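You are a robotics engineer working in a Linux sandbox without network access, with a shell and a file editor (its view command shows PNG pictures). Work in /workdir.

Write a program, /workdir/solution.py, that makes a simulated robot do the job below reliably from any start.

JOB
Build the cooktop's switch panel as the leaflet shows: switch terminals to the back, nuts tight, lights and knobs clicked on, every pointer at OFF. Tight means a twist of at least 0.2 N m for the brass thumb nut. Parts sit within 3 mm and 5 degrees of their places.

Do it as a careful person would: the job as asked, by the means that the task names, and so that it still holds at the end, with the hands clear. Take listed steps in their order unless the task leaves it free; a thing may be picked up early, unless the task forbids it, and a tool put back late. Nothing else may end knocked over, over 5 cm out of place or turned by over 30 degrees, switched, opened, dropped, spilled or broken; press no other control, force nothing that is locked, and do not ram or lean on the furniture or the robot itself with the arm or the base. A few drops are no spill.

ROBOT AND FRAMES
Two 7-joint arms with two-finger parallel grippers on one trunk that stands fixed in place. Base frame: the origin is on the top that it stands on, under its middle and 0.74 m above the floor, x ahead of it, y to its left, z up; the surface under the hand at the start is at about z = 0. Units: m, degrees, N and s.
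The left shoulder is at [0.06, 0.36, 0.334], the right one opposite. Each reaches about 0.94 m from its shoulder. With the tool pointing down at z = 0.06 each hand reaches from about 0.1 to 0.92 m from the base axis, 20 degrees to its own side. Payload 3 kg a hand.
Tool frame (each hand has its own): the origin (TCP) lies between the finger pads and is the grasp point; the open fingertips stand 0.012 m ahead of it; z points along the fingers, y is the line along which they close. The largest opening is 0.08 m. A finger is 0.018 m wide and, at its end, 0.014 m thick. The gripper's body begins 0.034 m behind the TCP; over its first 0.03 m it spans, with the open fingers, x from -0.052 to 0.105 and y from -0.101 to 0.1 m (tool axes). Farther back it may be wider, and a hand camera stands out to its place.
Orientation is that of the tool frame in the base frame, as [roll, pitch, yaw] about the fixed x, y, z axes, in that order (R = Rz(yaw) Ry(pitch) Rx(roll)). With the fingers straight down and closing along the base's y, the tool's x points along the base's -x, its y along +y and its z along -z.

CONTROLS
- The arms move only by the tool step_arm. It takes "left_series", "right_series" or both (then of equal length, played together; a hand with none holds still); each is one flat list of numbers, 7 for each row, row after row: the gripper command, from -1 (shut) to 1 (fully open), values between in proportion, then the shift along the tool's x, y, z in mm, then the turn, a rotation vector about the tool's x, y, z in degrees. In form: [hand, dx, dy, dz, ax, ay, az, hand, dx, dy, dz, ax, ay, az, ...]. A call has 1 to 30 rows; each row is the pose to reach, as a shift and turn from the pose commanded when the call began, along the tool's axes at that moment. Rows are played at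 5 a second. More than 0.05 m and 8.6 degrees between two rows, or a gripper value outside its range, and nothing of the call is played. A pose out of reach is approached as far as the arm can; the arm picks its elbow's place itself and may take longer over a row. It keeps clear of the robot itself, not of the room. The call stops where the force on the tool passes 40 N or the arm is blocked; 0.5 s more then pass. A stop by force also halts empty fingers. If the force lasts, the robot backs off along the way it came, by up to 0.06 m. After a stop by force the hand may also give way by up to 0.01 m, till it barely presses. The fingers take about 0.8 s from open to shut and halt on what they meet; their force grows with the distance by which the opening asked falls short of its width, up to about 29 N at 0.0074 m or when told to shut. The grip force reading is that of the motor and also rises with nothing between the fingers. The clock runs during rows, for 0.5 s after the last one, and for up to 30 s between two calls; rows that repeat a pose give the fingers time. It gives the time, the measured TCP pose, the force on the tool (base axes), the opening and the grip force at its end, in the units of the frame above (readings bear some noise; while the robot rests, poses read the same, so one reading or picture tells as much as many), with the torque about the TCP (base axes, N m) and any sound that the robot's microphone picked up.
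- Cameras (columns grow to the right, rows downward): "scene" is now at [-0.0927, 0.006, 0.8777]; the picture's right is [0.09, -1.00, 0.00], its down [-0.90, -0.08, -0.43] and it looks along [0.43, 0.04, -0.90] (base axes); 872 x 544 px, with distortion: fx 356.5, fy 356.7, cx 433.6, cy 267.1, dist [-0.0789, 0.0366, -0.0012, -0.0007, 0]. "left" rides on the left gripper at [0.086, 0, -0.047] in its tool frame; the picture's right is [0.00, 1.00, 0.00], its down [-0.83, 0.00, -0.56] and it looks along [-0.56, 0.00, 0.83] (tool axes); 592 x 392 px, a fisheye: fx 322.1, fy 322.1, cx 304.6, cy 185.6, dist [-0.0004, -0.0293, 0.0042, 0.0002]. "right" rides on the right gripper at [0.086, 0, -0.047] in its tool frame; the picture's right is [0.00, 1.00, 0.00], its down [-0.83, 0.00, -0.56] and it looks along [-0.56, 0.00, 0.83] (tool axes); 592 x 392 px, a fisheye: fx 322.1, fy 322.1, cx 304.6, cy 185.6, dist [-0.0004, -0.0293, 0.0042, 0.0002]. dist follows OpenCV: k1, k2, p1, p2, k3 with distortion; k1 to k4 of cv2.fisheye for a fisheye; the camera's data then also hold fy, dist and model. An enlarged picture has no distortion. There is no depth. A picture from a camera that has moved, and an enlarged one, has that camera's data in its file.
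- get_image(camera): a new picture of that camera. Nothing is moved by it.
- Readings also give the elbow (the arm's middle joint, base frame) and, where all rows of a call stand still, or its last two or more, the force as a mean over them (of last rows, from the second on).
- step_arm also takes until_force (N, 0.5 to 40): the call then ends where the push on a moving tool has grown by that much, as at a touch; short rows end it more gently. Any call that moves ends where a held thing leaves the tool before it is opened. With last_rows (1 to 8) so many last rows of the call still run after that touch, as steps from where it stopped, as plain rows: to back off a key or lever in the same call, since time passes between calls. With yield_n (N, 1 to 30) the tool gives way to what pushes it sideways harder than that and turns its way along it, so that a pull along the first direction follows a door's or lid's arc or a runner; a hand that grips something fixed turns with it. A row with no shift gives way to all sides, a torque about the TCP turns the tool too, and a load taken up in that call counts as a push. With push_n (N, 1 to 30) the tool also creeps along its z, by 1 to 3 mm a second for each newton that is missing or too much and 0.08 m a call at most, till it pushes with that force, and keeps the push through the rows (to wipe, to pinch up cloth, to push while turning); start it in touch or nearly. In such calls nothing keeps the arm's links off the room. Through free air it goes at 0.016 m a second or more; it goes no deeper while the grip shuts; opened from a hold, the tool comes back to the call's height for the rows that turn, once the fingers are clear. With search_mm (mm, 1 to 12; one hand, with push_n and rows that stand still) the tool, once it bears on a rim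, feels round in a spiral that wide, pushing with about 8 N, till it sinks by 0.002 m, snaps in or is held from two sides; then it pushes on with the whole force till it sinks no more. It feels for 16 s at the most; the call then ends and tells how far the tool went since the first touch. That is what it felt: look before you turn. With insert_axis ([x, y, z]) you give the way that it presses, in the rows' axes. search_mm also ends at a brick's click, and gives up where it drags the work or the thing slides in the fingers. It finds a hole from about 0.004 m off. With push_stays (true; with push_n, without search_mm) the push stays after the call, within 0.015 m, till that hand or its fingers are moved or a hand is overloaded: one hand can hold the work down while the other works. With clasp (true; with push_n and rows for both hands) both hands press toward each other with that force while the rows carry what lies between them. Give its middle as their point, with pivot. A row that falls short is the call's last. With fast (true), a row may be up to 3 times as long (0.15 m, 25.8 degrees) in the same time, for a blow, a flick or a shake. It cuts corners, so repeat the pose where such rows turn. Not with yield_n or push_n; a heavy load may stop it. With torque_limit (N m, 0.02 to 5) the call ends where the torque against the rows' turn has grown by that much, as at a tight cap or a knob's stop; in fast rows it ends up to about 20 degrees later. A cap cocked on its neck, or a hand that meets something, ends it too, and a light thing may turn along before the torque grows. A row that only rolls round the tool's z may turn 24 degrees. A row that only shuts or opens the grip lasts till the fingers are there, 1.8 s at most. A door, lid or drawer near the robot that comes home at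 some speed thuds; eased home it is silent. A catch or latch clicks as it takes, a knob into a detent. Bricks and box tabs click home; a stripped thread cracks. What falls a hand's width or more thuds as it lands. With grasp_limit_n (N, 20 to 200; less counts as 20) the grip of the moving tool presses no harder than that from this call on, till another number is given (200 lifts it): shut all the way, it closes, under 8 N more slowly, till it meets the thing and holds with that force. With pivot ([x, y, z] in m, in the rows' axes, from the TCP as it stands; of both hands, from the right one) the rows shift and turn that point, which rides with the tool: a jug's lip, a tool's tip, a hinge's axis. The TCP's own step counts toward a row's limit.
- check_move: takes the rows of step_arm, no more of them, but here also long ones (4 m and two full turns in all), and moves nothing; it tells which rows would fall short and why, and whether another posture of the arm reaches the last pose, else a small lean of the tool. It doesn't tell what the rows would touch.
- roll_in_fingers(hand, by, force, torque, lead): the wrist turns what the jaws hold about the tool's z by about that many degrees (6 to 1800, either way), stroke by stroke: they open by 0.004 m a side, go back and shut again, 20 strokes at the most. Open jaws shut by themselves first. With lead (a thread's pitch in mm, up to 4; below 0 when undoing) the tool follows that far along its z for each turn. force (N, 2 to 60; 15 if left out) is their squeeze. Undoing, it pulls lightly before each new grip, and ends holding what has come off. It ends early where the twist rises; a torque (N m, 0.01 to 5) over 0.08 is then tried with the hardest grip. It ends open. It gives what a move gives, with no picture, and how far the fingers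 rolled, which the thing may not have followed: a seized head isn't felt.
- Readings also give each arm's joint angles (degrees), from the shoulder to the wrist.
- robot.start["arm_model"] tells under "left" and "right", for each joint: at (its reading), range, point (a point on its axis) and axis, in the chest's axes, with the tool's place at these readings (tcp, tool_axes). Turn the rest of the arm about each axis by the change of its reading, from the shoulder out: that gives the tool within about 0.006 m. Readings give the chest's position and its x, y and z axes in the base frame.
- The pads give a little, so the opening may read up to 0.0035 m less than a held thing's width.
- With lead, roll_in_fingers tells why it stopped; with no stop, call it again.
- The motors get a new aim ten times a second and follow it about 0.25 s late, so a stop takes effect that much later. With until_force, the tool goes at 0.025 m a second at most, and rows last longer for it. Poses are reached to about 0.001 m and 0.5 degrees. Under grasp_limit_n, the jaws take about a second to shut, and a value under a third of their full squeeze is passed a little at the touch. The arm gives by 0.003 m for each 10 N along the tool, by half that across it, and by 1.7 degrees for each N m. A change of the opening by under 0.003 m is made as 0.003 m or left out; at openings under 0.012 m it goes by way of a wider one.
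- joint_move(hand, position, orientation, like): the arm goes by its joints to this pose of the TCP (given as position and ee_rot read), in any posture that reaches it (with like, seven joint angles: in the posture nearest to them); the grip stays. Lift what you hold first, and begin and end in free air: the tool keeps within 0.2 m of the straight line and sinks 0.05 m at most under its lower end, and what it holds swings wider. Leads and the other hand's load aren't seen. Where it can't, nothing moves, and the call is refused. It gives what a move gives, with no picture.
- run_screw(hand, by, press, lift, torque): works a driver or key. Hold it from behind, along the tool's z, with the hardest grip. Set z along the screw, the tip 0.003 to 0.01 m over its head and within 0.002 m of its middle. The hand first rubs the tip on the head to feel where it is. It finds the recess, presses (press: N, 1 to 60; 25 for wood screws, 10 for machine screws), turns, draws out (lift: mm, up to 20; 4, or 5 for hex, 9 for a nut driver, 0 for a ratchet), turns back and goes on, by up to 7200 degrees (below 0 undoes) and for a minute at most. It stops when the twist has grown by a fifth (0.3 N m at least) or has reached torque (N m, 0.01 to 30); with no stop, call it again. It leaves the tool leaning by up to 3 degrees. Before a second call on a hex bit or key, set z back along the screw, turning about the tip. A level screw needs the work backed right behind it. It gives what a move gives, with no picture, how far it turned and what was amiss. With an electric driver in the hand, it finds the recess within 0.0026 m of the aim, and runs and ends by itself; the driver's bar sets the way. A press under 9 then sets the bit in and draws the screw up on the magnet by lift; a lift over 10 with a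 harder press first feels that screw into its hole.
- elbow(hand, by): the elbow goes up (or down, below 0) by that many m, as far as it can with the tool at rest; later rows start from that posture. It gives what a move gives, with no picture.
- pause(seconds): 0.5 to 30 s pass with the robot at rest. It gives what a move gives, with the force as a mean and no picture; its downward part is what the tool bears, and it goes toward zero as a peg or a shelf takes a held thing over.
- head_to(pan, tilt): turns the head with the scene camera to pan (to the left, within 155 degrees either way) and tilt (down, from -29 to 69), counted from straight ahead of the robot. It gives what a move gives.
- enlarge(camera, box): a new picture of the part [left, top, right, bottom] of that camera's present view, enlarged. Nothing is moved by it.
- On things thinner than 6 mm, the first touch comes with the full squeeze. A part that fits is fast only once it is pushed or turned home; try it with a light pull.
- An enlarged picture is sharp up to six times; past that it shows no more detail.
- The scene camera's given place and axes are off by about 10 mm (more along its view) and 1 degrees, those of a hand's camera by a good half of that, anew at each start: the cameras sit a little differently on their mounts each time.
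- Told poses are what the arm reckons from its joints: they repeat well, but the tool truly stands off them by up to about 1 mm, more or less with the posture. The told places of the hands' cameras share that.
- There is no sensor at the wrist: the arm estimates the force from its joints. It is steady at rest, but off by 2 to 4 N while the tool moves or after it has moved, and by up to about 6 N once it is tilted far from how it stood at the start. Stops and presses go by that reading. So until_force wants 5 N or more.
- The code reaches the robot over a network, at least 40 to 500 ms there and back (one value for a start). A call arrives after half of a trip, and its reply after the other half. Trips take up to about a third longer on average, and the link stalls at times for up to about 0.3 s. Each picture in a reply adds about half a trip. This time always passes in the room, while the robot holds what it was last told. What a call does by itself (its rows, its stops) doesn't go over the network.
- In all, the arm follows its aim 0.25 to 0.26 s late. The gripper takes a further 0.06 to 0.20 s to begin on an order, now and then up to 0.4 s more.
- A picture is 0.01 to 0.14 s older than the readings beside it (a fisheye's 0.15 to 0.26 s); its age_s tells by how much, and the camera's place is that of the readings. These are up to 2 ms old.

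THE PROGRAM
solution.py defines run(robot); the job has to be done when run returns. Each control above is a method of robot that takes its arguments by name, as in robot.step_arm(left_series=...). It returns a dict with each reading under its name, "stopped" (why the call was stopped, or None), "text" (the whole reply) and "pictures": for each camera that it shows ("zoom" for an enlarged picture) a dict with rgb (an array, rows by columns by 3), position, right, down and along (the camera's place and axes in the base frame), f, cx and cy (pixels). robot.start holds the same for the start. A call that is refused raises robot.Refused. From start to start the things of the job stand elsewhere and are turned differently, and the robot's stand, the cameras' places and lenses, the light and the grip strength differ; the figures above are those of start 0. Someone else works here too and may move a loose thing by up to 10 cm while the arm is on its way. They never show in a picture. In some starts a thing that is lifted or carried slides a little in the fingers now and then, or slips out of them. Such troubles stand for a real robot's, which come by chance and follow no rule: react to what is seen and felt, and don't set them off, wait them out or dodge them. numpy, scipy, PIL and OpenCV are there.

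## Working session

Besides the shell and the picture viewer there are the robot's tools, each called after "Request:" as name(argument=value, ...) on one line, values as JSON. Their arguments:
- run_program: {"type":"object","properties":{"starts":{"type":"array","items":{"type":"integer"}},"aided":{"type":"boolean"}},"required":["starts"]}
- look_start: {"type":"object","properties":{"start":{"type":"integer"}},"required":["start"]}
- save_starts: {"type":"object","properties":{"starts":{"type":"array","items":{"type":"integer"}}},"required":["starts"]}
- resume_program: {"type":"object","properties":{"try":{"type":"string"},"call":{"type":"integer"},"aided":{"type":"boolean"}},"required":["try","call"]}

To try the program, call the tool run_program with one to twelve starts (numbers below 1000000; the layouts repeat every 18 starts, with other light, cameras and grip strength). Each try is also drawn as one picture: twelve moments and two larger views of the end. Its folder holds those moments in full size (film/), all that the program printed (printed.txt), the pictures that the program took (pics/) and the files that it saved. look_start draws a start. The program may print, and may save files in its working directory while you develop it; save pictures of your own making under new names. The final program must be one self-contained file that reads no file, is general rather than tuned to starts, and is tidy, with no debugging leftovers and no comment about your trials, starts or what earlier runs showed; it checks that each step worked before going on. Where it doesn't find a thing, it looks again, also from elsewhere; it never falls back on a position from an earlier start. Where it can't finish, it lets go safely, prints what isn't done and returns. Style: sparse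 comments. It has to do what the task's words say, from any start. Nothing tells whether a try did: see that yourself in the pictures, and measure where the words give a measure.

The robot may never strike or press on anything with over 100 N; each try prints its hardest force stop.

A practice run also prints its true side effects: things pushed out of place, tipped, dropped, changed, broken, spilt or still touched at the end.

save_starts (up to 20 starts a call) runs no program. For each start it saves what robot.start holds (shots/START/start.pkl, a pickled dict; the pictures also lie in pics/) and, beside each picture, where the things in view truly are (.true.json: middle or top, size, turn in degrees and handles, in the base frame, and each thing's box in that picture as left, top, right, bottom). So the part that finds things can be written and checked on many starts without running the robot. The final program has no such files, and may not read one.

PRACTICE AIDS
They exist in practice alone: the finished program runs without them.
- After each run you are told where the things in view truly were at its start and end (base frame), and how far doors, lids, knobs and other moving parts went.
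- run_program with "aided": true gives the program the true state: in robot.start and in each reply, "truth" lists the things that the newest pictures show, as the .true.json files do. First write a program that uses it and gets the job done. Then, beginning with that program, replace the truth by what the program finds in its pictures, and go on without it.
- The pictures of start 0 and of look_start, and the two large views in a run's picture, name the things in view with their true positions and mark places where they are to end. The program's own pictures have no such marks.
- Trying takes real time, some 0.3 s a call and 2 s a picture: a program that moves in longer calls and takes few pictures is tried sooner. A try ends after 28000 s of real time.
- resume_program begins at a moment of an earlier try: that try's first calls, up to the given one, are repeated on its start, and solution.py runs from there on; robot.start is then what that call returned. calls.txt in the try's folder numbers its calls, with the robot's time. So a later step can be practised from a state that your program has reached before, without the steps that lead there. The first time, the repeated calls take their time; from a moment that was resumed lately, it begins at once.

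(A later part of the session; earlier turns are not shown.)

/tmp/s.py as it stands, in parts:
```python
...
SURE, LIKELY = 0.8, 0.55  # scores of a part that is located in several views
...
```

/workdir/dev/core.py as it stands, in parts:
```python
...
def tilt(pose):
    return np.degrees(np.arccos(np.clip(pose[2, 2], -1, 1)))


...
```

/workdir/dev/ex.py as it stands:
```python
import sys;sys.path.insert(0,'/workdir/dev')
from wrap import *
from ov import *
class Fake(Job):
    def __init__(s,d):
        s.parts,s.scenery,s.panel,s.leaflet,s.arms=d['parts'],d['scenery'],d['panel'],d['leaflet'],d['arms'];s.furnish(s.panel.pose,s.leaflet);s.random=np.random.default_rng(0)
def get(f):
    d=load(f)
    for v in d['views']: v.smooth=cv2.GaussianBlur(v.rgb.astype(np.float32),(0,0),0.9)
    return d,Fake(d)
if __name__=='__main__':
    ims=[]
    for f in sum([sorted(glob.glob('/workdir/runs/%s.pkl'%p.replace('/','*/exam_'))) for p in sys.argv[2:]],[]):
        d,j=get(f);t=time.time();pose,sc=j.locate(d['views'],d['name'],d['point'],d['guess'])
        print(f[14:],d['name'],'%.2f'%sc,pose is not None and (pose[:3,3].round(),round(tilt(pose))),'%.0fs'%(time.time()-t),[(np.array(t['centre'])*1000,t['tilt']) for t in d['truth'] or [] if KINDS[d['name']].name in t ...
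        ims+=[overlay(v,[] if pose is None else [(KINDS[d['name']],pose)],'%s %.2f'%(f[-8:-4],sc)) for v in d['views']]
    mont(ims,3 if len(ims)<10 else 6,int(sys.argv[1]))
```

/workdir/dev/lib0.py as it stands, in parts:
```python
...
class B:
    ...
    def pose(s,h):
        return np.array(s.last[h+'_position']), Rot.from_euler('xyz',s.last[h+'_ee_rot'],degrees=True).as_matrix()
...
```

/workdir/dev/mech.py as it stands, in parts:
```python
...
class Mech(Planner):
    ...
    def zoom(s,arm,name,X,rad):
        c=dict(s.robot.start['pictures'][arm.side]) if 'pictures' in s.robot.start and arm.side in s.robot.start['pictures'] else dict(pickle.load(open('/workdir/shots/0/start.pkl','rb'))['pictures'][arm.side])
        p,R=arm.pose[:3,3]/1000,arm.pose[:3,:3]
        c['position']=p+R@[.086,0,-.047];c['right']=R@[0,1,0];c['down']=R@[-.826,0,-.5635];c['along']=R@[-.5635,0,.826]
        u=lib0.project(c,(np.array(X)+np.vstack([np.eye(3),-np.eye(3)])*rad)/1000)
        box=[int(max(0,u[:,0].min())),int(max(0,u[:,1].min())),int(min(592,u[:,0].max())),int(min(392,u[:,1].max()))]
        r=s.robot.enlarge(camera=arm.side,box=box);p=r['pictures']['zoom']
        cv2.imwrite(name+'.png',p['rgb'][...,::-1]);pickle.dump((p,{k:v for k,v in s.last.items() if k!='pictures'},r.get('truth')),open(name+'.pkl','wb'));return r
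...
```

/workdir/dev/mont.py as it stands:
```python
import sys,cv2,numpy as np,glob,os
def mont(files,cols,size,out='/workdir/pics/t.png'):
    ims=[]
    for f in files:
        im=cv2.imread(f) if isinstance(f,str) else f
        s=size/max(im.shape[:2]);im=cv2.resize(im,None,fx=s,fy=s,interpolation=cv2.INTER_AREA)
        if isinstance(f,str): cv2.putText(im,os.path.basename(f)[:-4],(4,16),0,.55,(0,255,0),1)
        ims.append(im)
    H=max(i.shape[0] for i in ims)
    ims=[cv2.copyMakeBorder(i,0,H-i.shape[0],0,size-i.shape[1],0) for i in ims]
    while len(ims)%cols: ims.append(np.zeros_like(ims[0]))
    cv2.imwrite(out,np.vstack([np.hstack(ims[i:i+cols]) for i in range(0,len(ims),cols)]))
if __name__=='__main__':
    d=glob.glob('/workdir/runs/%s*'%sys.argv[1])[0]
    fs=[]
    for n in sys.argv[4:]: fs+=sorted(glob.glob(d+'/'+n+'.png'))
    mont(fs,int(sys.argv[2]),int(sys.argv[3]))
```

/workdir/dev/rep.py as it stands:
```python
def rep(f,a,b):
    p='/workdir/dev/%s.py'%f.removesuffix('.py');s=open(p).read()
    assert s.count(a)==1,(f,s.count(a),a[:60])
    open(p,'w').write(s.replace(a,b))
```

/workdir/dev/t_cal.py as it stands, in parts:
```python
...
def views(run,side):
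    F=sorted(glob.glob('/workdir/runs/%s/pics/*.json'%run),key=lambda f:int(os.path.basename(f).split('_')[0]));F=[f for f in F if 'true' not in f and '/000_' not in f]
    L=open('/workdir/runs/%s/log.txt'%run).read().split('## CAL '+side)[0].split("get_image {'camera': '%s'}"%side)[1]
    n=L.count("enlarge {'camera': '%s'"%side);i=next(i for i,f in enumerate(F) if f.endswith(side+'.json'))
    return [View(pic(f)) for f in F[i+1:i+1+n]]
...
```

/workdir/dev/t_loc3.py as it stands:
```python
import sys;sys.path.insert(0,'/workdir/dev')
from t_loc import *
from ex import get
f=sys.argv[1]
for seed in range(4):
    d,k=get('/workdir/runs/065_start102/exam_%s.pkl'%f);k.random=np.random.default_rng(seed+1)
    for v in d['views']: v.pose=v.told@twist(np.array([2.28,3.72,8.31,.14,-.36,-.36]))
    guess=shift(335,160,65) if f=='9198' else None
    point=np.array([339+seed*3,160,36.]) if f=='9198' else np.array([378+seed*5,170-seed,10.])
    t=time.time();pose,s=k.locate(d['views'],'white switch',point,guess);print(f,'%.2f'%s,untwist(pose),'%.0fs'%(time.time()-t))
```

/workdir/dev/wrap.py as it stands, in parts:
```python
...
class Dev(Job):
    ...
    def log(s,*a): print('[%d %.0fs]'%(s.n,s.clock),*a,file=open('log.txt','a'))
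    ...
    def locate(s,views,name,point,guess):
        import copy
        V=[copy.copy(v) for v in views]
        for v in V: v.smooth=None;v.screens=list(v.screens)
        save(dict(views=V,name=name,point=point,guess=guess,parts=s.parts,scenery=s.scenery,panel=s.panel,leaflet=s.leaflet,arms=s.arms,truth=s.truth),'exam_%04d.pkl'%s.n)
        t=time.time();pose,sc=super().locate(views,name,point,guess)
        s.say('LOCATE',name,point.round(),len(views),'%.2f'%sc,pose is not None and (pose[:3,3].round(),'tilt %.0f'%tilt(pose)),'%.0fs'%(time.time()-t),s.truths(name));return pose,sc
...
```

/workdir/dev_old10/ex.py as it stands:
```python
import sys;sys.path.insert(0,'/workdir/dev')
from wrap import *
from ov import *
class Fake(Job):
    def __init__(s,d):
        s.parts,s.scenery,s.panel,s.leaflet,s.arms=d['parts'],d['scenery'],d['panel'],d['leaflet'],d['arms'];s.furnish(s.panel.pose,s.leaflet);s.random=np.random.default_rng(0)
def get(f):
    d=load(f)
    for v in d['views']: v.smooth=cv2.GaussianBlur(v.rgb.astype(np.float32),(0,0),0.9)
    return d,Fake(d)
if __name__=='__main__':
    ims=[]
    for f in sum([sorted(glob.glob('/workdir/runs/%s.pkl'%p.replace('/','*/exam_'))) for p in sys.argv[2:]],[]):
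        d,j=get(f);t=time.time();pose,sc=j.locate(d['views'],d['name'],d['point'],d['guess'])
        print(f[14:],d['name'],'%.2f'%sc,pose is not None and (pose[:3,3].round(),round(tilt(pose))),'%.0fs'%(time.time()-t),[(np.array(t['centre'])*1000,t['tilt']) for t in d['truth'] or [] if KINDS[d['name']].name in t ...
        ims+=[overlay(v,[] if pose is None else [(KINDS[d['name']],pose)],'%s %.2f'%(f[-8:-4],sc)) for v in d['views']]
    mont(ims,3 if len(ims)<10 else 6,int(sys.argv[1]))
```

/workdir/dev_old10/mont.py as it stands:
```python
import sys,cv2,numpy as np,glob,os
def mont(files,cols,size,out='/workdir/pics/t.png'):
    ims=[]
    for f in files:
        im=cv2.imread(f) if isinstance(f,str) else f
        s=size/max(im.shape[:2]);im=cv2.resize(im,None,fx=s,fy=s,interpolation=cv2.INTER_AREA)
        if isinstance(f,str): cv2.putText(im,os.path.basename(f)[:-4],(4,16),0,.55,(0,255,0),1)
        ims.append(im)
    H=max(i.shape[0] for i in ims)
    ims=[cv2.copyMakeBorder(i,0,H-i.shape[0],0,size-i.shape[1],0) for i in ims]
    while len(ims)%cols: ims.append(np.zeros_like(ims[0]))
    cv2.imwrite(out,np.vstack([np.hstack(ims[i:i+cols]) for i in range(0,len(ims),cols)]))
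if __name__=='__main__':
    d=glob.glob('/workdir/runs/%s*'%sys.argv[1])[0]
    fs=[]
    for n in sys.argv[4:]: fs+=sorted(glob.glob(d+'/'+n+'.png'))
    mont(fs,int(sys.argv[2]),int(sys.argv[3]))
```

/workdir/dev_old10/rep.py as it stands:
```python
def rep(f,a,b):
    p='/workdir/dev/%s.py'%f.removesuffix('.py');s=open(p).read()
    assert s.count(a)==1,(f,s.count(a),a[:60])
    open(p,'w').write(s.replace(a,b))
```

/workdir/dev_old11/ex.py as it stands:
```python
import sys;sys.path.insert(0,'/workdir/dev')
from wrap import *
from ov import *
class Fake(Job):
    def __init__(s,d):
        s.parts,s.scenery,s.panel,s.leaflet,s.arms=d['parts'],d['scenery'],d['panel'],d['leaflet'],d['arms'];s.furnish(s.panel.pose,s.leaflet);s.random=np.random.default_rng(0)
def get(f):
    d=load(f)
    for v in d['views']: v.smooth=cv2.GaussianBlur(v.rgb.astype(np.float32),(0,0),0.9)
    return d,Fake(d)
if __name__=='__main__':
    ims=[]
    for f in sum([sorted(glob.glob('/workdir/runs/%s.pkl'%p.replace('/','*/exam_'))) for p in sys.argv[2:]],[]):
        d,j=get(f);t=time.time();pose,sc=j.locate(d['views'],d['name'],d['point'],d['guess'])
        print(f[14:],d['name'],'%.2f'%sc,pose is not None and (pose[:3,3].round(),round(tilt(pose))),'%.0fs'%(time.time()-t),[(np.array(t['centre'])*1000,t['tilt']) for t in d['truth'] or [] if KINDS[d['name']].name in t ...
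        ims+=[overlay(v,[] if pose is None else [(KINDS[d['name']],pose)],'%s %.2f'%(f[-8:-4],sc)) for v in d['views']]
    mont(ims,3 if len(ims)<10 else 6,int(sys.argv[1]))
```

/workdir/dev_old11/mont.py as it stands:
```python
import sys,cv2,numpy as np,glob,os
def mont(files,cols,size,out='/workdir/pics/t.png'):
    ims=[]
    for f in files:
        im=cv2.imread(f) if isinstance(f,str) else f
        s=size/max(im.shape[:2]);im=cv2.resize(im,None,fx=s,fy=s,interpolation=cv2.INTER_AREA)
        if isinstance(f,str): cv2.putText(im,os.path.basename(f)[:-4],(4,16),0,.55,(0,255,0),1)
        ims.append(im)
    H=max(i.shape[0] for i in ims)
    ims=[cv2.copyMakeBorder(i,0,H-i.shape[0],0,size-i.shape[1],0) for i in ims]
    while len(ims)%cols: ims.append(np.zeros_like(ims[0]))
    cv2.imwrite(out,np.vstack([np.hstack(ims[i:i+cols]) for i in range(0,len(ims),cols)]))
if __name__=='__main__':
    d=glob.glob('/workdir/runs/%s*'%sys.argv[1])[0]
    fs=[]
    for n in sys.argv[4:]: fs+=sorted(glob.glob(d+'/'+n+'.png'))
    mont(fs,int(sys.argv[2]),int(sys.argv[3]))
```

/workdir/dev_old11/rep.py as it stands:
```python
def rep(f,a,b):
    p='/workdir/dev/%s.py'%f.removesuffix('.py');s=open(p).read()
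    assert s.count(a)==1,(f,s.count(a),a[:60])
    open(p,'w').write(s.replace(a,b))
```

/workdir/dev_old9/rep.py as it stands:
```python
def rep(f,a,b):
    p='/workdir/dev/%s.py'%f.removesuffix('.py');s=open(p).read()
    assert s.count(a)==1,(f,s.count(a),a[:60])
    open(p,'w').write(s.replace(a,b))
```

```bash
cd /workdir; python - <<'E'
import sys;sys.path.insert(0,'/workdir/dev')
from rep import rep
rep('sight','for batch in range(5):','for batch in range(8):')
rep('sight','if best[1] > SURE or not found:','if best[1] > SURE or not found or (batch > 2 and best[1] < 0.3):')
rep('sight',' + squares[15 * batch:15 * batch + 15]',' + squares[:60][20 * batch:20 * batch + 20]')
E
export OMP_NUM_THREADS=1; python dev/t_loc3.py 9198 & python dev/t_loc3.py 9211; wait
```

```text
9198 0.90 [366.09 173.54  33.23   8.63 102.57  -6.8 ] 68s
9198 0.91 [366.08 173.55  33.23   8.69 102.6   -6.83] 68s
9198 0.90 [366.11 173.57  33.21   8.7  102.56  -6.79] 75s
9198 0.90 [366.1  173.56  33.22   8.7  102.57  -6.81] 68s
9211 0.79 [365.75 172.88  33.14   8.63 103.04  -5.99] 89s
9211 0.79 [365.73 172.86  33.17   8.59 103.1   -6.02] 91s
9211 0.79 [365.75 172.84  33.14   8.48 103.05  -6.11] 94s
9211 0.79 [365.76 172.87  33.15   8.6  103.03  -6.01] 87s
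```

```bash
cd /workdir; cat > dev/t_loc4.py <<'E'
import sys;sys.path.insert(0,'/workdir/dev')
from wrap import *
from ex import get
import re
F=sorted(f for f in glob.glob('/workdir/runs/*/exam_0*.pkl') if int(f[14:17])>=45)
R=np.random.default_rng(0);F=[F[i] for i in R.permutation(len(F))[:36]][int(sys.argv[1])::2]
for f in F:
    d,j=get(f);n=int(f[-8:-4]);L=[l for l in open(os.path.dirname(f)+'/log.txt') if l.startswith('[%d '%n) and 'LOCATE' in l]
    t=time.time();pose,sc=j.locate(d['views'],d['name'],d['point'],d['guess'])
    print(f[14:-4],d['name'],'new %.2f'%sc,pose is not None and (pose[:3,3].round(),round(tilt(pose))),'%.0fs'%(time.time()-t),'| old',L and re.sub(r'.*?\] ## LOCATE .*?\] \d ','',L[0])[:52].replace('array',''),flush=True)
E
export OMP_NUM_THREADS=1; (nohup python dev/t_loc4.py 0 > /tmp/l0.txt 2>&1 &) ; (nohup python dev/t_loc4.py 1 > /tmp/l1.txt 2>&1 &); head -3 runs/064_start103/calls.txt; grep -v "step_arm$\|joint_move$\|pause$\|enlarge$\|check_move$" runs/064_start103/calls.txt | cut -c1-220 | head -30;  grep -v "step_arm$\|joint_move$\|pause$\|enlarge$\|check_move$" runs/064_start106/calls.txt | cut -c1-220 | head; ls runs/064_start103/film
```

```text
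1 2.9 s joint_move
2 5.0 s joint_move
3 6.4 s head_to
3 6.4 s head_to
4 6.6 s get_image
16 20.9 s get_image
44 69.2 s get_image
3 6.1 s head_to
4 6.2 s get_image
15 14.6 s get_image
44 53.2 s get_image
00_0s.png
01_44s.png
02_95s.png
03_157s.png
04_255s.png
05_402s.png
06_618s.png
07_806s.png
08_993s.png
09_1160s.png
10_1427s.png
11_1754s.png
```

View /workdir/runs/064_start103/film.png

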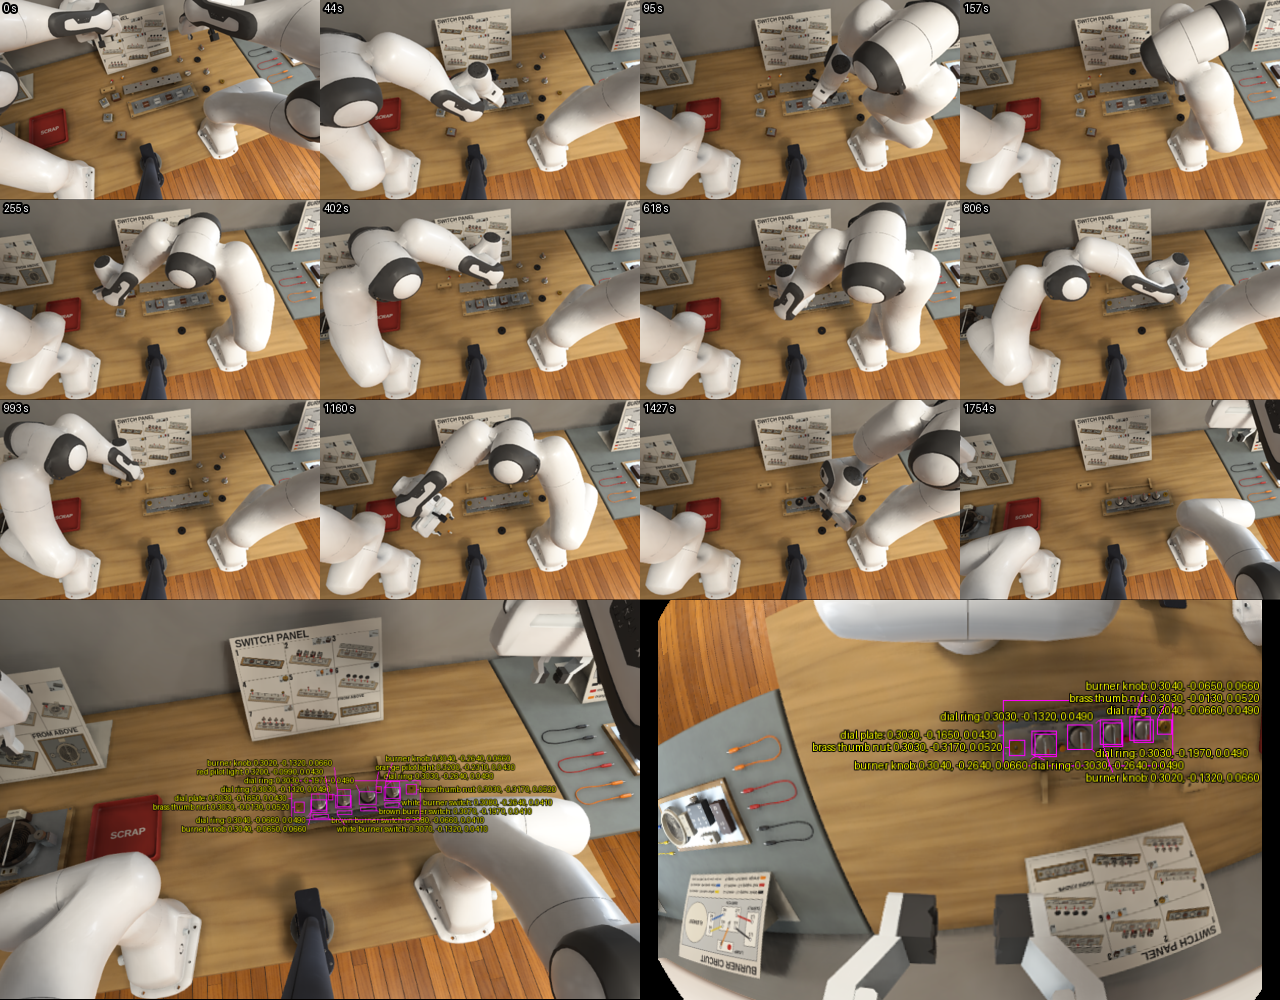

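```bash
cd /workdir; awk '$2>1270 && $2<1480' runs/064_start103/calls.txt | sed 's/ s / /; s/step_arm/S/; s/joint_move/J/; s/check_move/c/; s/pause/p/; s/enlarge/E/' | tr '\n' ';'; echo; grep -c enlarge runs/064_start103/calls.txt; ls runs/064_start103/pics/*zoom.png | wc -l; python - <<'E'
import glob,os
c=[l.split() for l in open('/workdir/runs/064_start103/calls.txt') if 'enlarge' in l]
F=sorted(glob.glob('/workdir/runs/064_start103/pics/*zoom.png'),key=lambda f:int(os.path.basename(f).split('_')[0]))
print([(a[0],a[1],os.path.basename(f)[:-9]) for a,f in zip(c,F) if 1270<float(a[1])<1480])
E
```

```text
672 1271.5 S;673 1272.7 S;674 1274.2 S;675 1275.6 S;676 1276.8 p;677 1277.1 E;678 1281.0 J;679 1283.6 J;680 1287.7 J;681 1290.5 J;682 1292.9 J;683 1293.2 c;684 1294.7 S;685 1296.0 p;686 1296.2 E;687 1297.3 c;688 1298.7 S;689 1300.0 S;690 1302.2 S;691 1303.8 S;692 1305.1 p;693 1305.3 E;694 1306.7 S;695 1307.3 c;696 1313.1 S;697 1314.4 p;698 1314.6 E;699 1315.8 S;700 1318.5 S;701 1319.7 S;702 1320.8 S;703 1321.8 S;704 1323.2 S;705 1323.7 c;706 1324.2 c;707 1324.5 c;708 1325.0 c;709 1326.1 S;710 1327.6 J;711 1330.7 S;712 1332.0 S;713 1335.1 J;714 1337.4 J;715 1340.4 J;716 1343.5 J;717 1344.7 p;718 1345.0 E;719 1350.8 J;720 1352.0 p;721 1352.3 E;722 1354.6 J;723 1355.8 p;724 1356.1 E;725 1380.4 J;726 1380.7 c;727 1382.0 S;728 1383.0 S;729 1384.9 S;730 1386.8 S;731 1387.9 S;732 1388.3 c;733 1391.8 S;734 1393.2 S;735 1395.3 S;736 1396.5 S;737 1398.5 S;738 1402.7 J;739 1404.0 S;740 1405.2 p;741 1405.5 E;742 1408.5 J;743 1411.2 J;744 1413.5 J;745 1416.5 J;746 1419.9 J;747 1421.9 J;748 1424.5 J;749 1425.8 S;750 1427.1 p;751 1427.4 E;752 1429.5 J;753 1431.3 J;754 1434.0 J;755 1436.7 J;756 1438.9 J;757 1441.5 J;758 1442.7 p;759 1443.0 E;760 1452.7 J;761 1452.9 c;762 1454.2 p;763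 1454.4 E;764 1455.6 c;765 1456.9 S;766 1458.3 S;767 1460.4 S;768 1462.1 S;769 1463.3 p;770 1463.6 E;771 1464.9 S;772 1465.4 c;773 1469.0 S;774 1470.2 p;775 1470.5 E;776 1471.7 S;777 1475.0 S;
119
119
[('677', '1277.1', '735'), ('686', '1296.2', '745'), ('693', '1305.3', '752'), ('698', '1314.6', '757'), ('718', '1345.0', '777'), ('721', '1352.3', '780'), ('724', '1356.1', '784'), ('741', '1405.5', '801'), ('751', '1427.4', '811'), ('759', '1443.0', '820'), ('763', '1454.4', '824'), ('770', '1463.6', '831'), ('775', '1470.5', '836')]
```

```bash
cd /workdir; python dev/mont.py 064_start103 4 380 pics/745_zoom pics/752_zoom pics/757_zoom pics/777_zoom pics/780_zoom pics/784_zoom pics/801_zoom pics/811_zoom pics/820_zoom pics/824_zoom pics/831_zoom pics/836_zoom; cat dev/plan.py
```

```text
from parts import *


# ---------------------------------------------------------------- planning

PARKED = np.array([-75.0, -12, 0, 108, 0, 72, 0])
STOWED = np.array([-10.0, -62, 0, 132, 0, 120, 0])

# In the panel's frame: the work area, the wall and the neighbouring work places, the scrap tray.
WORK_X, WORK_Y = (-270, 440), (-600, 480)
ROOM = np.vstack([lattice((495, 495), (-1500, 1500), (0, 900), 30)]
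                 + [lattice(xs, ys, zs, 30) for ys in ((680, 1500), (-1500, -680))
                    for xs, zs in (((-300, 230), (60, 60)), ((230, 230), (0, 320)), ((230, 495), (320, 320)))])
TRAY = box((-75, 132), (525, 740), (0, 34))


class Way:
    """How an arm gets down to a pose: its posture and the other arm's to begin with, and the poses from there on."""

    def __init__(self, arm, cost, joints, beside, poses):
        self.arm, self.cost, self.joints, self.beside, self.poses = arm, cost, joints, beside, poses
        self.penalty = 15


def cheapest(ways):
    return min((way for way in ways if way), key=lambda way: way.cost, default=None)


class Planner(Motion):
    def __init__(self, robot):
        super().__init__(robot)
        self.parts, self.panel = [], None
        self.clutter = np.zeros((0, 3))
        self.scenery = []

    def furnish(self, panel, leaflet):
        sheet = leaflet @ SHEET
        self.walls = cKDTree(np.vstack([carry(panel, ROOM), carry(sheet, area((0, 303), (-210, 210), 0, 15))]))
        self.clutter = np.vstack([TRAY.moved(panel).cloud(), carry(sheet, area((-4, 220), (-216, 216), 6, 8)),
                                  carry(panel, ROOM[(ROOM[:, 2] == 60) & (abs(ROOM[:, 1]) < 1000)])])
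        self.scenery = [TRAY.moved(panel), box((-4, 303), (-214, 214), (-1, 3)).moved(sheet), drum(50, (0, 15)),
                        box((-30, 85), (-22, 22), (0, 120))]
        for arm in self.arms:
            self.scenery += [drum(78, (0, 150), *arm.shoulder[:2]), box((-160, 0), (-100, 100), (0, 90)).moved(
                shift(*arm.shoulder[:2]))]

    def cloud(self, without=None):
        return np.vstack([self.clutter] + [part.cloud for part in self.parts if part is not without])

    def parkings(self, arm, spot):
        """Rest postures for work at a spot, with the shoulder's housing turned aside from what is near."""
        def aside(towards):
            return float(np.clip(-arm.outward * heading(towards), -60, 75))

        to_panel, to_spot = self.panel.spot - arm.shoulder[:2], spot[:2] - arm.shoulder[:2]
        firsts = [arm.parking] if arm.parking is not None and len(self.other(arm).body) > len(BODY) else []
        firsts += [round(aside(to_panel), -1) if norm(to_panel) < 400 else PARKED[0]]
        firsts += [round(aside(to_spot), -1)] if norm(to_spot) < 300 else []
        return [np.r_[first, PARKED[1], PARKED[0] - first, PARKED[3:]] for first in dict.fromkeys(firsts)]

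    def make_room(self, way):
        """Parks the other arm; the working one backs off if it is in the way."""
        other = self.other(way.arm)
        if other.parking != way.beside[0]:
            try:
                self.travel(other, way.beside)
            except Refusal:
                self.travel(way.arm, STOWED)
                self.travel(other, way.beside)
            other.parking = way.beside[0]

    def enter(self, way):
        """Takes an arm to the start of its way; a way that fails is not offered again."""
        try:
            self.make_room(way)
            self.travel(way.arm, way.joints, way.poses[0])
            if len(way.poses) > 1 and not self.reachable(way.arm, way.poses[1:]):
                way.penalty += 200 * ("no clear posture" in self.verdict)
                raise Refusal(f"the {way.arm.side} arm would fall short")
        except Refusal:
            self.barred.append(way)
            raise

    def way_along(self, arm, poses, cost=0):
        for i, beside in enumerate(self.parkings(self.other(arm), poses[-1][:3, 3])):
            found = self.postures(arm, poses, beside)
            if found:
                return Way(arm, found[0] + cost + 15 * i + 20 * (arm.parking is not None), found[1], beside, poses)
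        return None

    def off_the_stand(self, poses):
        """Which poses keep the hand clear of the arms' feet and the pole."""
        hand, feet, poses = BODY[BODY[:, 0] == 7], BODY[BODY[:, 0] == 0], np.reshape(poses, (-1, 4, 4))
        at = hand[:, 1:4] @ poses[:, :3, :3].transpose(0, 2, 1) + poses[:, None, :3, 3]
        return np.all([gaps(at, hand[:, 5], arm.shoulder + feet[:, 1:4], feet[:, 5]) > 2 for arm in self.arms]
                      + [gaps(at, hand[:, 4], POLE[:, 1:4], POLE[:, 4]) > 12], 0)

    @staticmethod
    def hand_clear(poses, opening, cloud):
        low, high, margin = hand_boxes(opening)
        if hand_height(poses[-1], opening) < 0.7:
            return False
        cloud = cloud[norm(cloud[:, :2] - poses[-1][:2, 3], axis=1) < 220]
        for a, b in zip(poses[::-1], poses[-2::-1]):
            for pose in [a] + between(a, b, 4)[:-1]:
                points = carry(inv(pose), cloud)
                points = points[(abs(points - [26, 0, -44]) < [84, 107, 60]).all(1)][:, None]
                if (norm(np.maximum(np.maximum(low - points, points - high), 0), axis=2) < margin).any():
                    return False
        return True

    def off_foot(self, spot):
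        """The level vector to a spot from the nearest of the arms' feet and the pole."""
        return np.r_[min([spot] + [spot - arm.shoulder[:2] for arm in self.arms], key=norm), 0]

    def way_to(self, arm, tool, opening, cloud, rise=30):
        """From above, or slanting in where the robot's own body is in the way."""
        if norm(tool[:3, 3] - arm.shoulder) > 960:
            return None
        lift = max(TRAVEL_FLOOR + 8 - arm.lowest(tool), rise + 10)
        outward = self.off_foot(tool[:2, 3])
        options = [(0, rise, 0)]
        if norm(outward) < 260:
            options += [(70, rise, 15)] + ([(90, 12, 30)] if tool[2, 3] < 32 else [])
        for away, near, penalty in options:
            poses = [shift(*(outward / norm(outward) * away + [0, 0, lift])) @ tool, shift(z=near) @ tool, tool]
            way = self.hand_clear(poses, opening, cloud) and self.way_along(arm, poses, penalty)
            if way:
                return way
        return None

    def detour(self, arm, start, end, radius):
        """The corners of a line across the bench that keeps off the things on it and within easy reach."""
        things = cKDTree(self.cloud()[:, :2])

        def corners(vias):
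            return np.stack(np.broadcast_arrays(start, vias[..., :2], vias[..., 2:], end), -2)

        def score(vias):
            legs = np.diff(corners(vias), axis=1)
            points = corners(vias)[:, :3, None] + np.linspace(0.03, 0.97, 16)[:, None] * legs[:, :, None]
            own, other = (norm(points - a.shoulder[:2], axis=-1) for a in (arm, self.other(arm)))
            awkward = ramp(abs(own - 540), 220, 270) + ramp(np.minimum(other - 50, norm(points, axis=-1)), 210, 150)
            risk = ramp(things.query(points)[0], radius + 30, radius - 10) + 2 * awkward
            return -(norm(legs, axis=2) * (1 + 6 * risk.mean(2))).sum(1)

        return corners(best_of(score, np.r_[2 * start + end, start + 2 * end] / 3, 220, 400)[0])

    def skim(self, arm, corners, end, yaw, floor):
        """Poses along a line, with the tool turning to its end pose, just clear of a floor and what stands on it."""
        lengths = np.r_[0, np.cumsum(norm(np.diff(corners, axis=0), axis=1) + 1e-6)]
        lean = untwist(inv(arm.aim) @ turn("z", -yaw) @ end) * [0, 0, 0, 1, 1, 1]
        shares = np.linspace(0, 1, int(max(lengths[-1] / 16, np.hypot(yaw, norm(lean)) / 6)) + 2)
        spots = np.stack([np.interp(shares * lengths[-1], lengths, c) for c in corners.T], 1)
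        poses = [pose_of((*spot, 0), spin("z", share * yaw) @ (arm.aim @ twist(share * lean))[:3, :3])
                 for spot, share in zip(spots, shares)]
        hand, cloud = arm.body[arm.body[:, 0] == 7], self.cloud()
        cloud, heights = cloud[cloud[:, 2] > floor], []
        for pose in poses:
            at = carry(pose, hand[:, 1:4])
            below = norm(at[:, None, :2] - cloud[:, :2], axis=2) < hand[:, 4:5] + 18
            heights.append((np.where(below, cloud[:, 2], floor).max(1) + hand[:, 4] + 8 - at[:, 2]).max())
        heights[0], heights[-1] = max(heights[0], arm.aim[2, 3]), max(heights[-1], end[2, 3])
        heights = (heights - lengths[-1] * abs(shares[:, None] - shares)).max(1)
        return [shift(z=height) @ pose for height, pose in zip(heights, poses)]

    def low_line(self, way, radius, floor):
        """Poses that take a load low and level to the lower part of its way; None if the arm cannot follow any."""
        arm, end = way.arm, way.poses[1]
        yaw = (heading(end[:3, 1]) - heading(arm.aim[:3, 1]) + 180) % 360 - 180
        ends = np.array([arm.aim[:2, 3], end[:2, 3]])
        for corners, yaw in itertools.product((self.detour(arm, *ends, radius), ends), (yaw, yaw - 360 * np.sign(yaw))):
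            line = self.skim(arm, corners, end, yaw, floor)
            probes = line[:-1:len(line) // 22 + 1] + line[-1:]
            if (max(pose[2, 3] for pose in line) < max(arm.aim[2, 3], way.poses[0][2, 3]) + 30
                    and self.hand_clear([line[-1], end], arm.gap, self.cloud())
                    and self.reachable(arm, probes + way.poses[1:] + way.poses[1::-1])):
                return line
        return None
```

View /workdir/pics/t.png

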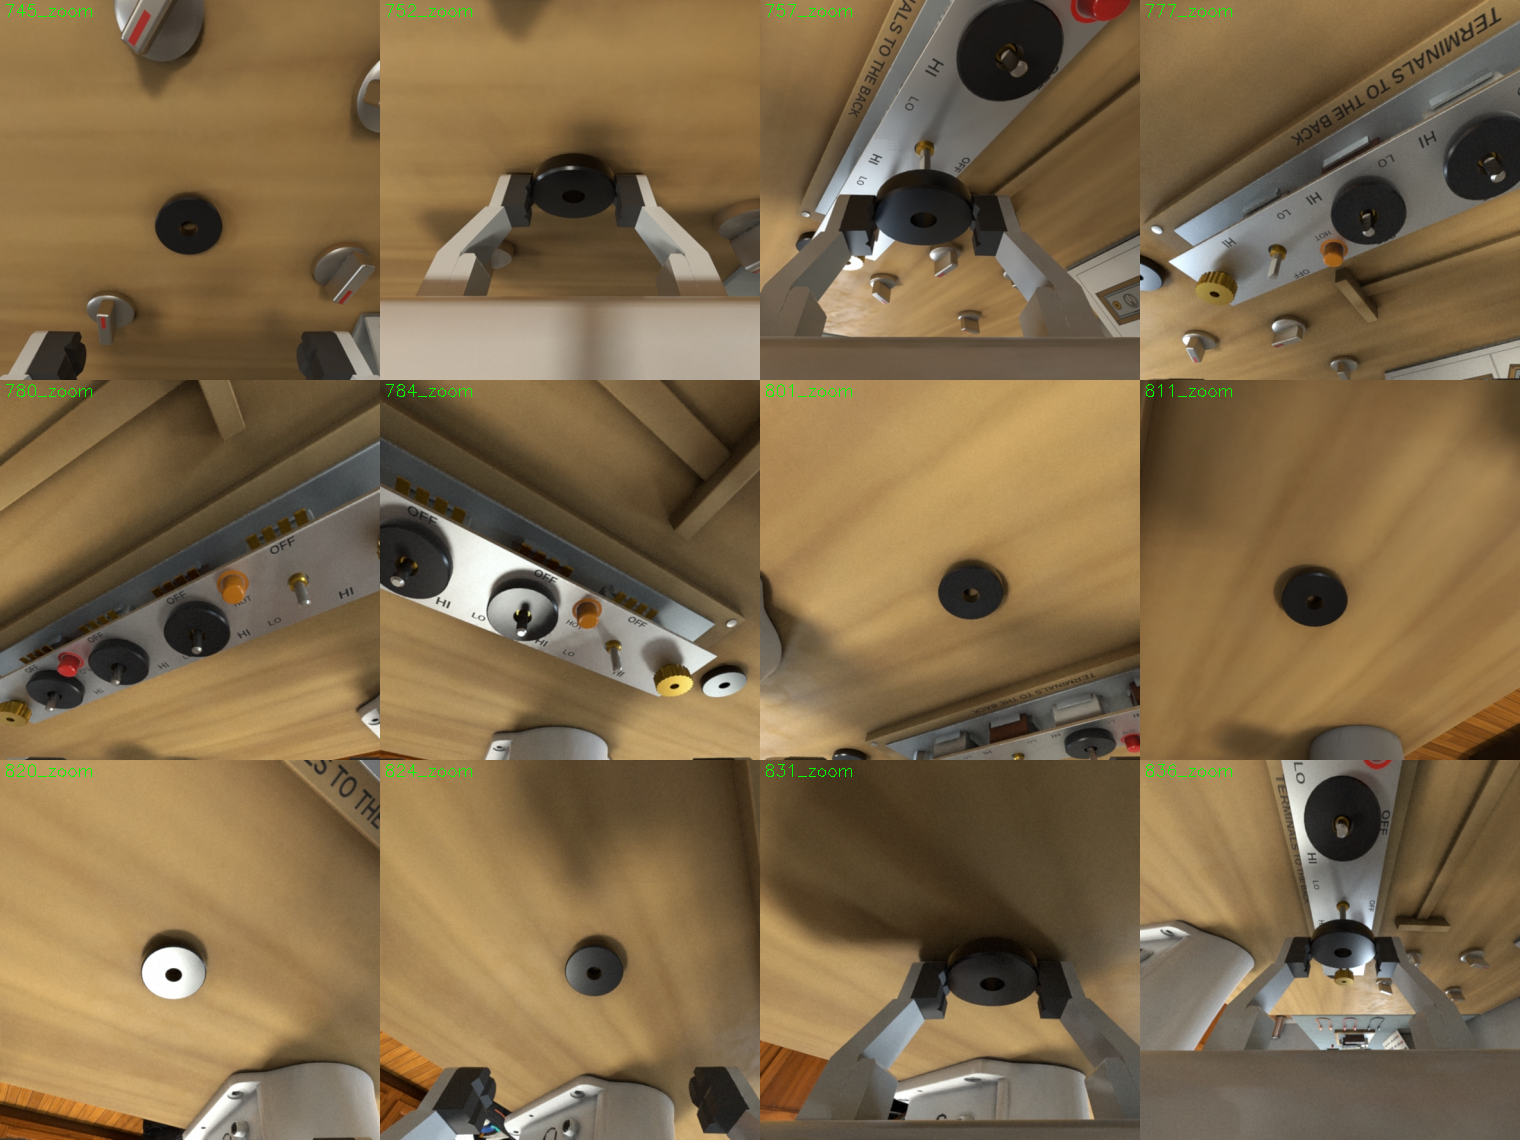

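```bash
cd /workdir; cat > solution.py <<'E'
import numpy as np
def show(tag,r):
    print(tag,r['right_position'],r['right_ee_rot'],r['right_ft_force'],r['right_torque'],r['right_finger_gap'],r.get('stopped'))
    print('   ',[l for l in r['text'].split('\n') if not l.startswith(('left_','right_','chest','head','clock'))])
    print('   ',[(t['name'],t['centre'],t['tilt']) for t in r.get('truth',[]) if 'ring' in t['name']])
def run(robot):
    show('start',robot.start)
    show('pause',robot.pause(seconds=1))
    show('pic',robot.get_image(camera='right'))
    robot.enlarge(camera='right',box=[200,100,420,320])
    for i in range(3):
        show('up',robot.step_arm(right_series=[-1,0,0,-3,0,0,0,-1,0,0,-6,0,0,0]))
    robot.enlarge(camera='right',box=[200,100,420,320])
E
sleep 420; cat /tmp/l0.txt /tmp/l1.txt | cut -c1-200
```

```text
052_start28/exam_0199 plate new 1.22 (array([ 481., -289.,    9.]), 3) 24s | old 1.24 (([ 481., -289.,   12.]), 'tilt 176') 16s 
048_start4/exam_0282 nut new 0.93 (array([303., 186.,  46.]), 1) 9s | old 0.93 (([303., 186.,  46.]), 'tilt 1') 10s []

055_start28/exam_0215 plate new 1.19 (array([ 500., -285.,    9.]), 3) 27s | old 1.20 (([ 500., -285.,    9.]), 'tilt 3') 21s []
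057_start46/exam_0782 knob new 0.37 (array([ 304., -463.,   55.]), 0) 36s | old 0.37 (([ 304., -463.,   55.]), 'tilt 0') 18s []
054_start26/exam_0216 plate new 1.18 (array([381., -45.,  -1.]), 1) 24s | old 1.18 (([381., -45.,  -1.]), 'tilt 1') 21s []

051_start4/exam_0706 knob new 0.64 (array([302.,   1.,  54.]), 1) 37s | old 0.65 (([302.,   1.,  54.]), 'tilt 1') 27s []

051_start1/exam_0687 knob new 0.61 (array([435., -67.,  -0.]), 1) 57s | old 0.61 (([435., -67.,  -0.]), 'tilt 1') 31s []

057_start29/exam_0305 nut new 1.22 (array([ 104., -826.,   -0.]), 1) 11s | old 0.68 (([ 104., -826.,   -0.]), 'tilt 1') 18s []
057_start34/exam_0243 nut new 0.89 (array([303., 187.,  49.]), 1) 9s | old 0.89 (([303., 187.,  49.]), 'tilt 1') 6s []

057_start35/exam_0538 ring new 0.99 (array([ 353., -170.,    0.]), 1) 8s | old 0.99 (([ 353., -170.,    0.]), 'tilt 1') 6s []

057_start35/exam_0167 white switch new 0.85 (array([304., 435.,  -0.]), 0) 13s | old 0.85 (([304., 435.,  -0.]), 'tilt 0') 13s []

057_start29/exam_0284 nut new 1.23 (array([ 104., -825.,   -0.]), 0) 11s | old 0.69 (([ 104., -825.,   -0.]), 'tilt 0') 18s []
052_start28/exam_0220 plate new 1.22 (array([ 481., -289.,    9.]), 3) 22s | old 1.24 (([ 481., -289.,   13.]), 'tilt 176') 16s 
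052_start26/exam_0226 plate new 1.09 (array([ 377., -269.,    6.]), 13) 22s | old 1.09 (([ 378., -270.,    9.]), 'tilt 167') 17s 
057_start29/exam_0410 nut new 1.23 (array([ 104., -826.,    0.]), 1) 11s | old 0.69 (([ 104., -826.,    0.]), 'tilt 1') 19s []
052_start26/exam_0200 plate new 1.10 (array([ 377., -269.,    5.]), 13) 23s | old 1.12 (([ 378., -268.,    9.]), 'tilt 167') 26s 
052_start28/exam_0241 plate new 1.22 (array([ 481., -289.,   10.]), 3) 21s | old 1.25 (([ 481., -289.,   13.]), 'tilt 177') 14s 
057_start29/exam_0593 nut new 1.23 (array([ 104., -826.,   -1.]), 0) 11s | old 0.71 (([ 104., -826.,   -1.]), 'tilt 0') 20s []
057_start34/exam_0334 nut new 0.91 (array([303., 188.,  49.]), 1) 9s | old 0.88 (([303., 188.,  49.]), 'tilt 1') 10s []

051_start4/exam_0091 white switch new 0.89 (array([328., 397.,   0.]), 0) 14s | old 0.88 (([328., 397.,   0.]), 'tilt 0') 13s []

052_start25/exam_0294 nut new 1.22 (array([ 151., -613.,   -0.]), 0) 9s | old 1.22 (([ 151., -613.,   -0.]), 'tilt 0') 7s []

052_start26/exam_0343 plate new 1.11 (array([ 377., -270.,    5.]), 12) 25s | old 1.08 (([ 377., -272.,    8.]), 'tilt 167') 18s 
052_start26/exam_0252 plate new 1.09 (array([ 377., -270.,    5.]), 13) 24s | old 1.09 (([ 377., -270.,    5.]), 'tilt 13') 20s [
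065_start102/exam_0156 brown switch new 0.88 (array([190., 201.,  -0.]), 0) 30s | old 0.88 (([190., 201.,  -0.]), 'tilt 0') 23s []

048_start5/exam_0350 nut new 0.94 (array([ 254., -167.,   47.]), 0) 9s | old 0.94 (([ 254., -167.,   47.]), 'tilt 0') 6s []

048_start5/exam_0312 nut new 0.94 (array([ 254., -167.,   47.]), 0) 17s | old 0.95 (([ 254., -167.,   47.]), 'tilt 0') 14s []
048_start5/exam_0331 nut new 0.94 (array([ 254., -167.,   47.]), 0) 17s | old 0.93 (([ 254., -167.,   48.]), 'tilt 0') 5s []

052_start21/exam_0519 red light new 0.99 (array([185., 114.,   6.]), 92) 8s | old 0.99 (([185., 114.,   6.]), 'tilt 92') 6s [([0.
057_start29/exam_0490 nut new 1.22 (array([ 105., -826.,   -0.]), 0) 11s | old 0.72 (([ 105., -826.,   -0.]), 'tilt 0') 20s []
057_start29/exam_0326 nut new 1.22 (array([ 105., -826.,   -0.]), 0) 11s | old 0.69 (([ 105., -826.,   -0.]), 'tilt 0') 17s []
048_start4/exam_0264 nut new 0.97 (array([303., 186.,  46.]), 1) 9s | old 0.97 (([303., 186.,  46.]), 'tilt 1') 9s []

056_start26/exam_0216 plate new 1.05 (array([ 383., -233.,   -1.]), 1) 25s | old 1.04 (([ 383., -233.,   -1.]), 'tilt 1') 18s []
057_start29/exam_0221 nut new 1.20 (array([ 104., -826.,   -0.]), 0) 11s | old 0.68 (([ 104., -826.,   -0.]), 'tilt 1') 20s []
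052_start28/exam_0255 plate new 1.22 (array([ 481., -289.,    9.]), 3) 22s | old 1.25 (([ 481., -289.,   13.]), 'tilt 176') 15s 
055_start28/exam_0239 plate new 1.01 (array([ 409., -349.,   16.]), 0) 25s | old 1.01 (([ 409., -349.,   16.]), 'tilt 0') 17s []
057_start29/exam_0347 nut new 1.21 (array([ 104., -825.,   -0.]), 0) 11s | old 0.68 (([ 104., -825.,   -0.]), 'tilt 0') 18s []
```

Request:
resume_program(try="064_start103", call=702, aided=true)

```text
start 103: the program crashed; ended at 1323 s after 2 calls; force stops 1, the hardest at 40 N; side effects: panel bezel is still touched; picture: runs/066_start103/film.png
truly, at the start (base frame, m): brown burner switch middle [0.177, 0.105, 0.026], turned -18.0 degrees; white burner switch middle [0.291, 0.144, 0.026], turned 163.0 degrees; brown burner switch middle [0.401, 0.075, 0.026], turned -179.0 degrees; white burner switch middle [0.391, 0.151, 0.026], turned -75.0 degrees; dial plate middle [0.418, -0.14, 0.018], turned -93.0 degrees; dial ring middle [0.178, -0.376, 0.005], turned -135.0 degrees; dial ring middle [0.516, -0.183, 0.005], turned 85.0 degrees; dial ring middle [0.5, -0.462, 0.005], turned -162.0 degrees; dial ring middle [0.286, -0.421, 0.005], turned -85.0 degrees; brass thumb nut middle [0.145, -0.603, 0.008], turned 117.0 degrees; brass thumb nut middle [0.3, -0.529, 0.008], turned -134.0 degrees; red pilot light middle [0.517, 0.086, 0.006], turned 46.0 degrees; orange pilot light middle [0.523, 0.017, 0.007], turned 136.0 degrees; burner knob middle [0.534, -0.355, 0.012], turned -107.0 degrees; burner knob middle [0.395, -0.473, 0.012], turned -128.0 degrees; burner knob middle [0.425, -0.362, 0.012], turned 178.0 degrees
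truly, at the end (base frame, m): brown burner switch middle [0.308, -0.066, 0.041], turned -90.0 degrees; white burner switch middle [0.308, -0.264, 0.041], turned -90.0 degrees; brown burner switch middle [0.307, -0.197, 0.041], turned -90.0 degrees; white burner switch middle [0.307, -0.132, 0.041], turned -90.0 degrees; dial plate middle [0.303, -0.165, 0.043], turned -90.0 degrees; dial ring middle [0.304, -0.132, 0.049], turned -5.0 degrees; dial ring middle [0.304, -0.066, 0.049], turned 115.0 degrees; dial ring middle [0.303, -0.199, 0.056], turned 138.0 degrees; dial ring middle [0.286, -0.421, 0.005], turned -85.0 degrees; brass thumb nut middle [0.303, -0.317, 0.052], turned 103.0 degrees; brass thumb nut middle [0.303, -0.013, 0.052], turned -15.0 degrees; red pilot light middle [0.32, -0.099, 0.043], turned 9.0 degrees; orange pilot light middle [0.32, -0.231, 0.043], turned 53.0 degrees; burner knob middle [0.534, -0.355, 0.012], turned -107.0 degrees; burner knob middle [0.395, -0.473, 0.012], turned -128.0 degrees; burner knob middle [0.425, -0.362, 0.012], turned 178.0 degrees
start [0.3024, -0.198, 0.0658] [-179.8, 0.0, 119.9] [-0.2, -0.5, 1.6] [0.04, -0.04, -0.06] 0.0402 stopped in row 2 (right hand): the arm was blocked (arm near the robot's body); the commanded pose is now the measured one
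    ["right joints allow a turn about the tool's z of: [20.0, 0.0]", 'stops so far: 3, the hardest at 40 N', "stopped in row 2 (right hand): the arm was blocked (arm near the robot's body); the commanded pose is now the measured one"]
    [('dial ring', [0.304, -0.132, 0.049], 0), ('dial ring', [0.304, -0.066, 0.049], 0), ('dial ring', [0.303, -0.199, 0.056], 0), ('dial ring', [0.286, -0.421, 0.005], 0)]
pause [0.3024, -0.198, 0.0659] [-179.8, 0.0, 119.9] [-0.2, -0.3, 1.7] [0.03, -0.03, -0.07] 0.0402 None
    ['stops so far: 3, the hardest at 40 N']
    [('dial ring', [0.304, -0.132, 0.049], 0), ('dial ring', [0.304, -0.066, 0.049], 0), ('dial ring', [0.303, -0.199, 0.056], 0), ('dial ring', [0.286, -0.421, 0.005], 0)]
Traceback (most recent call last):
  File "solution.py", line 9, in run
    show('pic',robot.get_image(camera='right'))
    ~~~~^^^^^^^^^^^^^^^^^^^^^^^^^^^^^^^^^^^^^^^
  File "solution.py", line 3, in show
    print(tag,r['right_position'],r['right_ee_rot'],r['right_ft_force'],r['right_torque'],r['right_finger_gap'],r.get('stopped'))
              ~^^^^^^^^^^^^^^^^^^
KeyError: 'right_position'
```

```bash
cd /workdir; cat > solution.py <<'E'
import numpy as np
def show(tag,r):
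    print(tag,r['right_position'],r['right_ee_rot'],r['right_ft_force'],r['right_joint angles'],r['right_elbow'],r.get('stopped'))
def run(robot):
    show('start',robot.start);print(robot.start['left_joint angles'])
    up=[-1,0,0,-10,0,0,0,-1,0,0,-20,0,0,0,-1,0,0,-30,0,0,0]
    print(robot.check_move(right_series=up)['text'][:400])
    print(robot.check_move(right_series=[-1,0,0,3,0,0,0,-1,0,0,6,0,0,0])['text'][:400])
    show('up',robot.step_arm(right_series=up))
    for by in (0.05,-0.1):
        try: show('elbow',robot.elbow(hand='right',by=by))
        except robot.Refused as e: print(e)
        print(robot.check_move(right_series=up)['text'][:400])
    show('up',robot.step_arm(right_series=up))
E
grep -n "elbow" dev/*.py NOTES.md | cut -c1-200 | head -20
```

```text
dev/body.py:3:# link: 0 base,1 shoulder,2 upper arm(R2),3 elbow (R3 at E),4 forearm(R4 at E),5 (R5 at W),6 (R6 at W),7 tool
dev/core.py:182:        elbow = shoulder + axes[3] @ UPPER_ARM
dev/core.py:183:        wrist = elbow + axes[4] @ FOREARM
dev/core.py:184:        origins = [shoulder] * 3 + [elbow] * 2 + [wrist] * 2 + [wrist + axes[6] @ WRIST]
```

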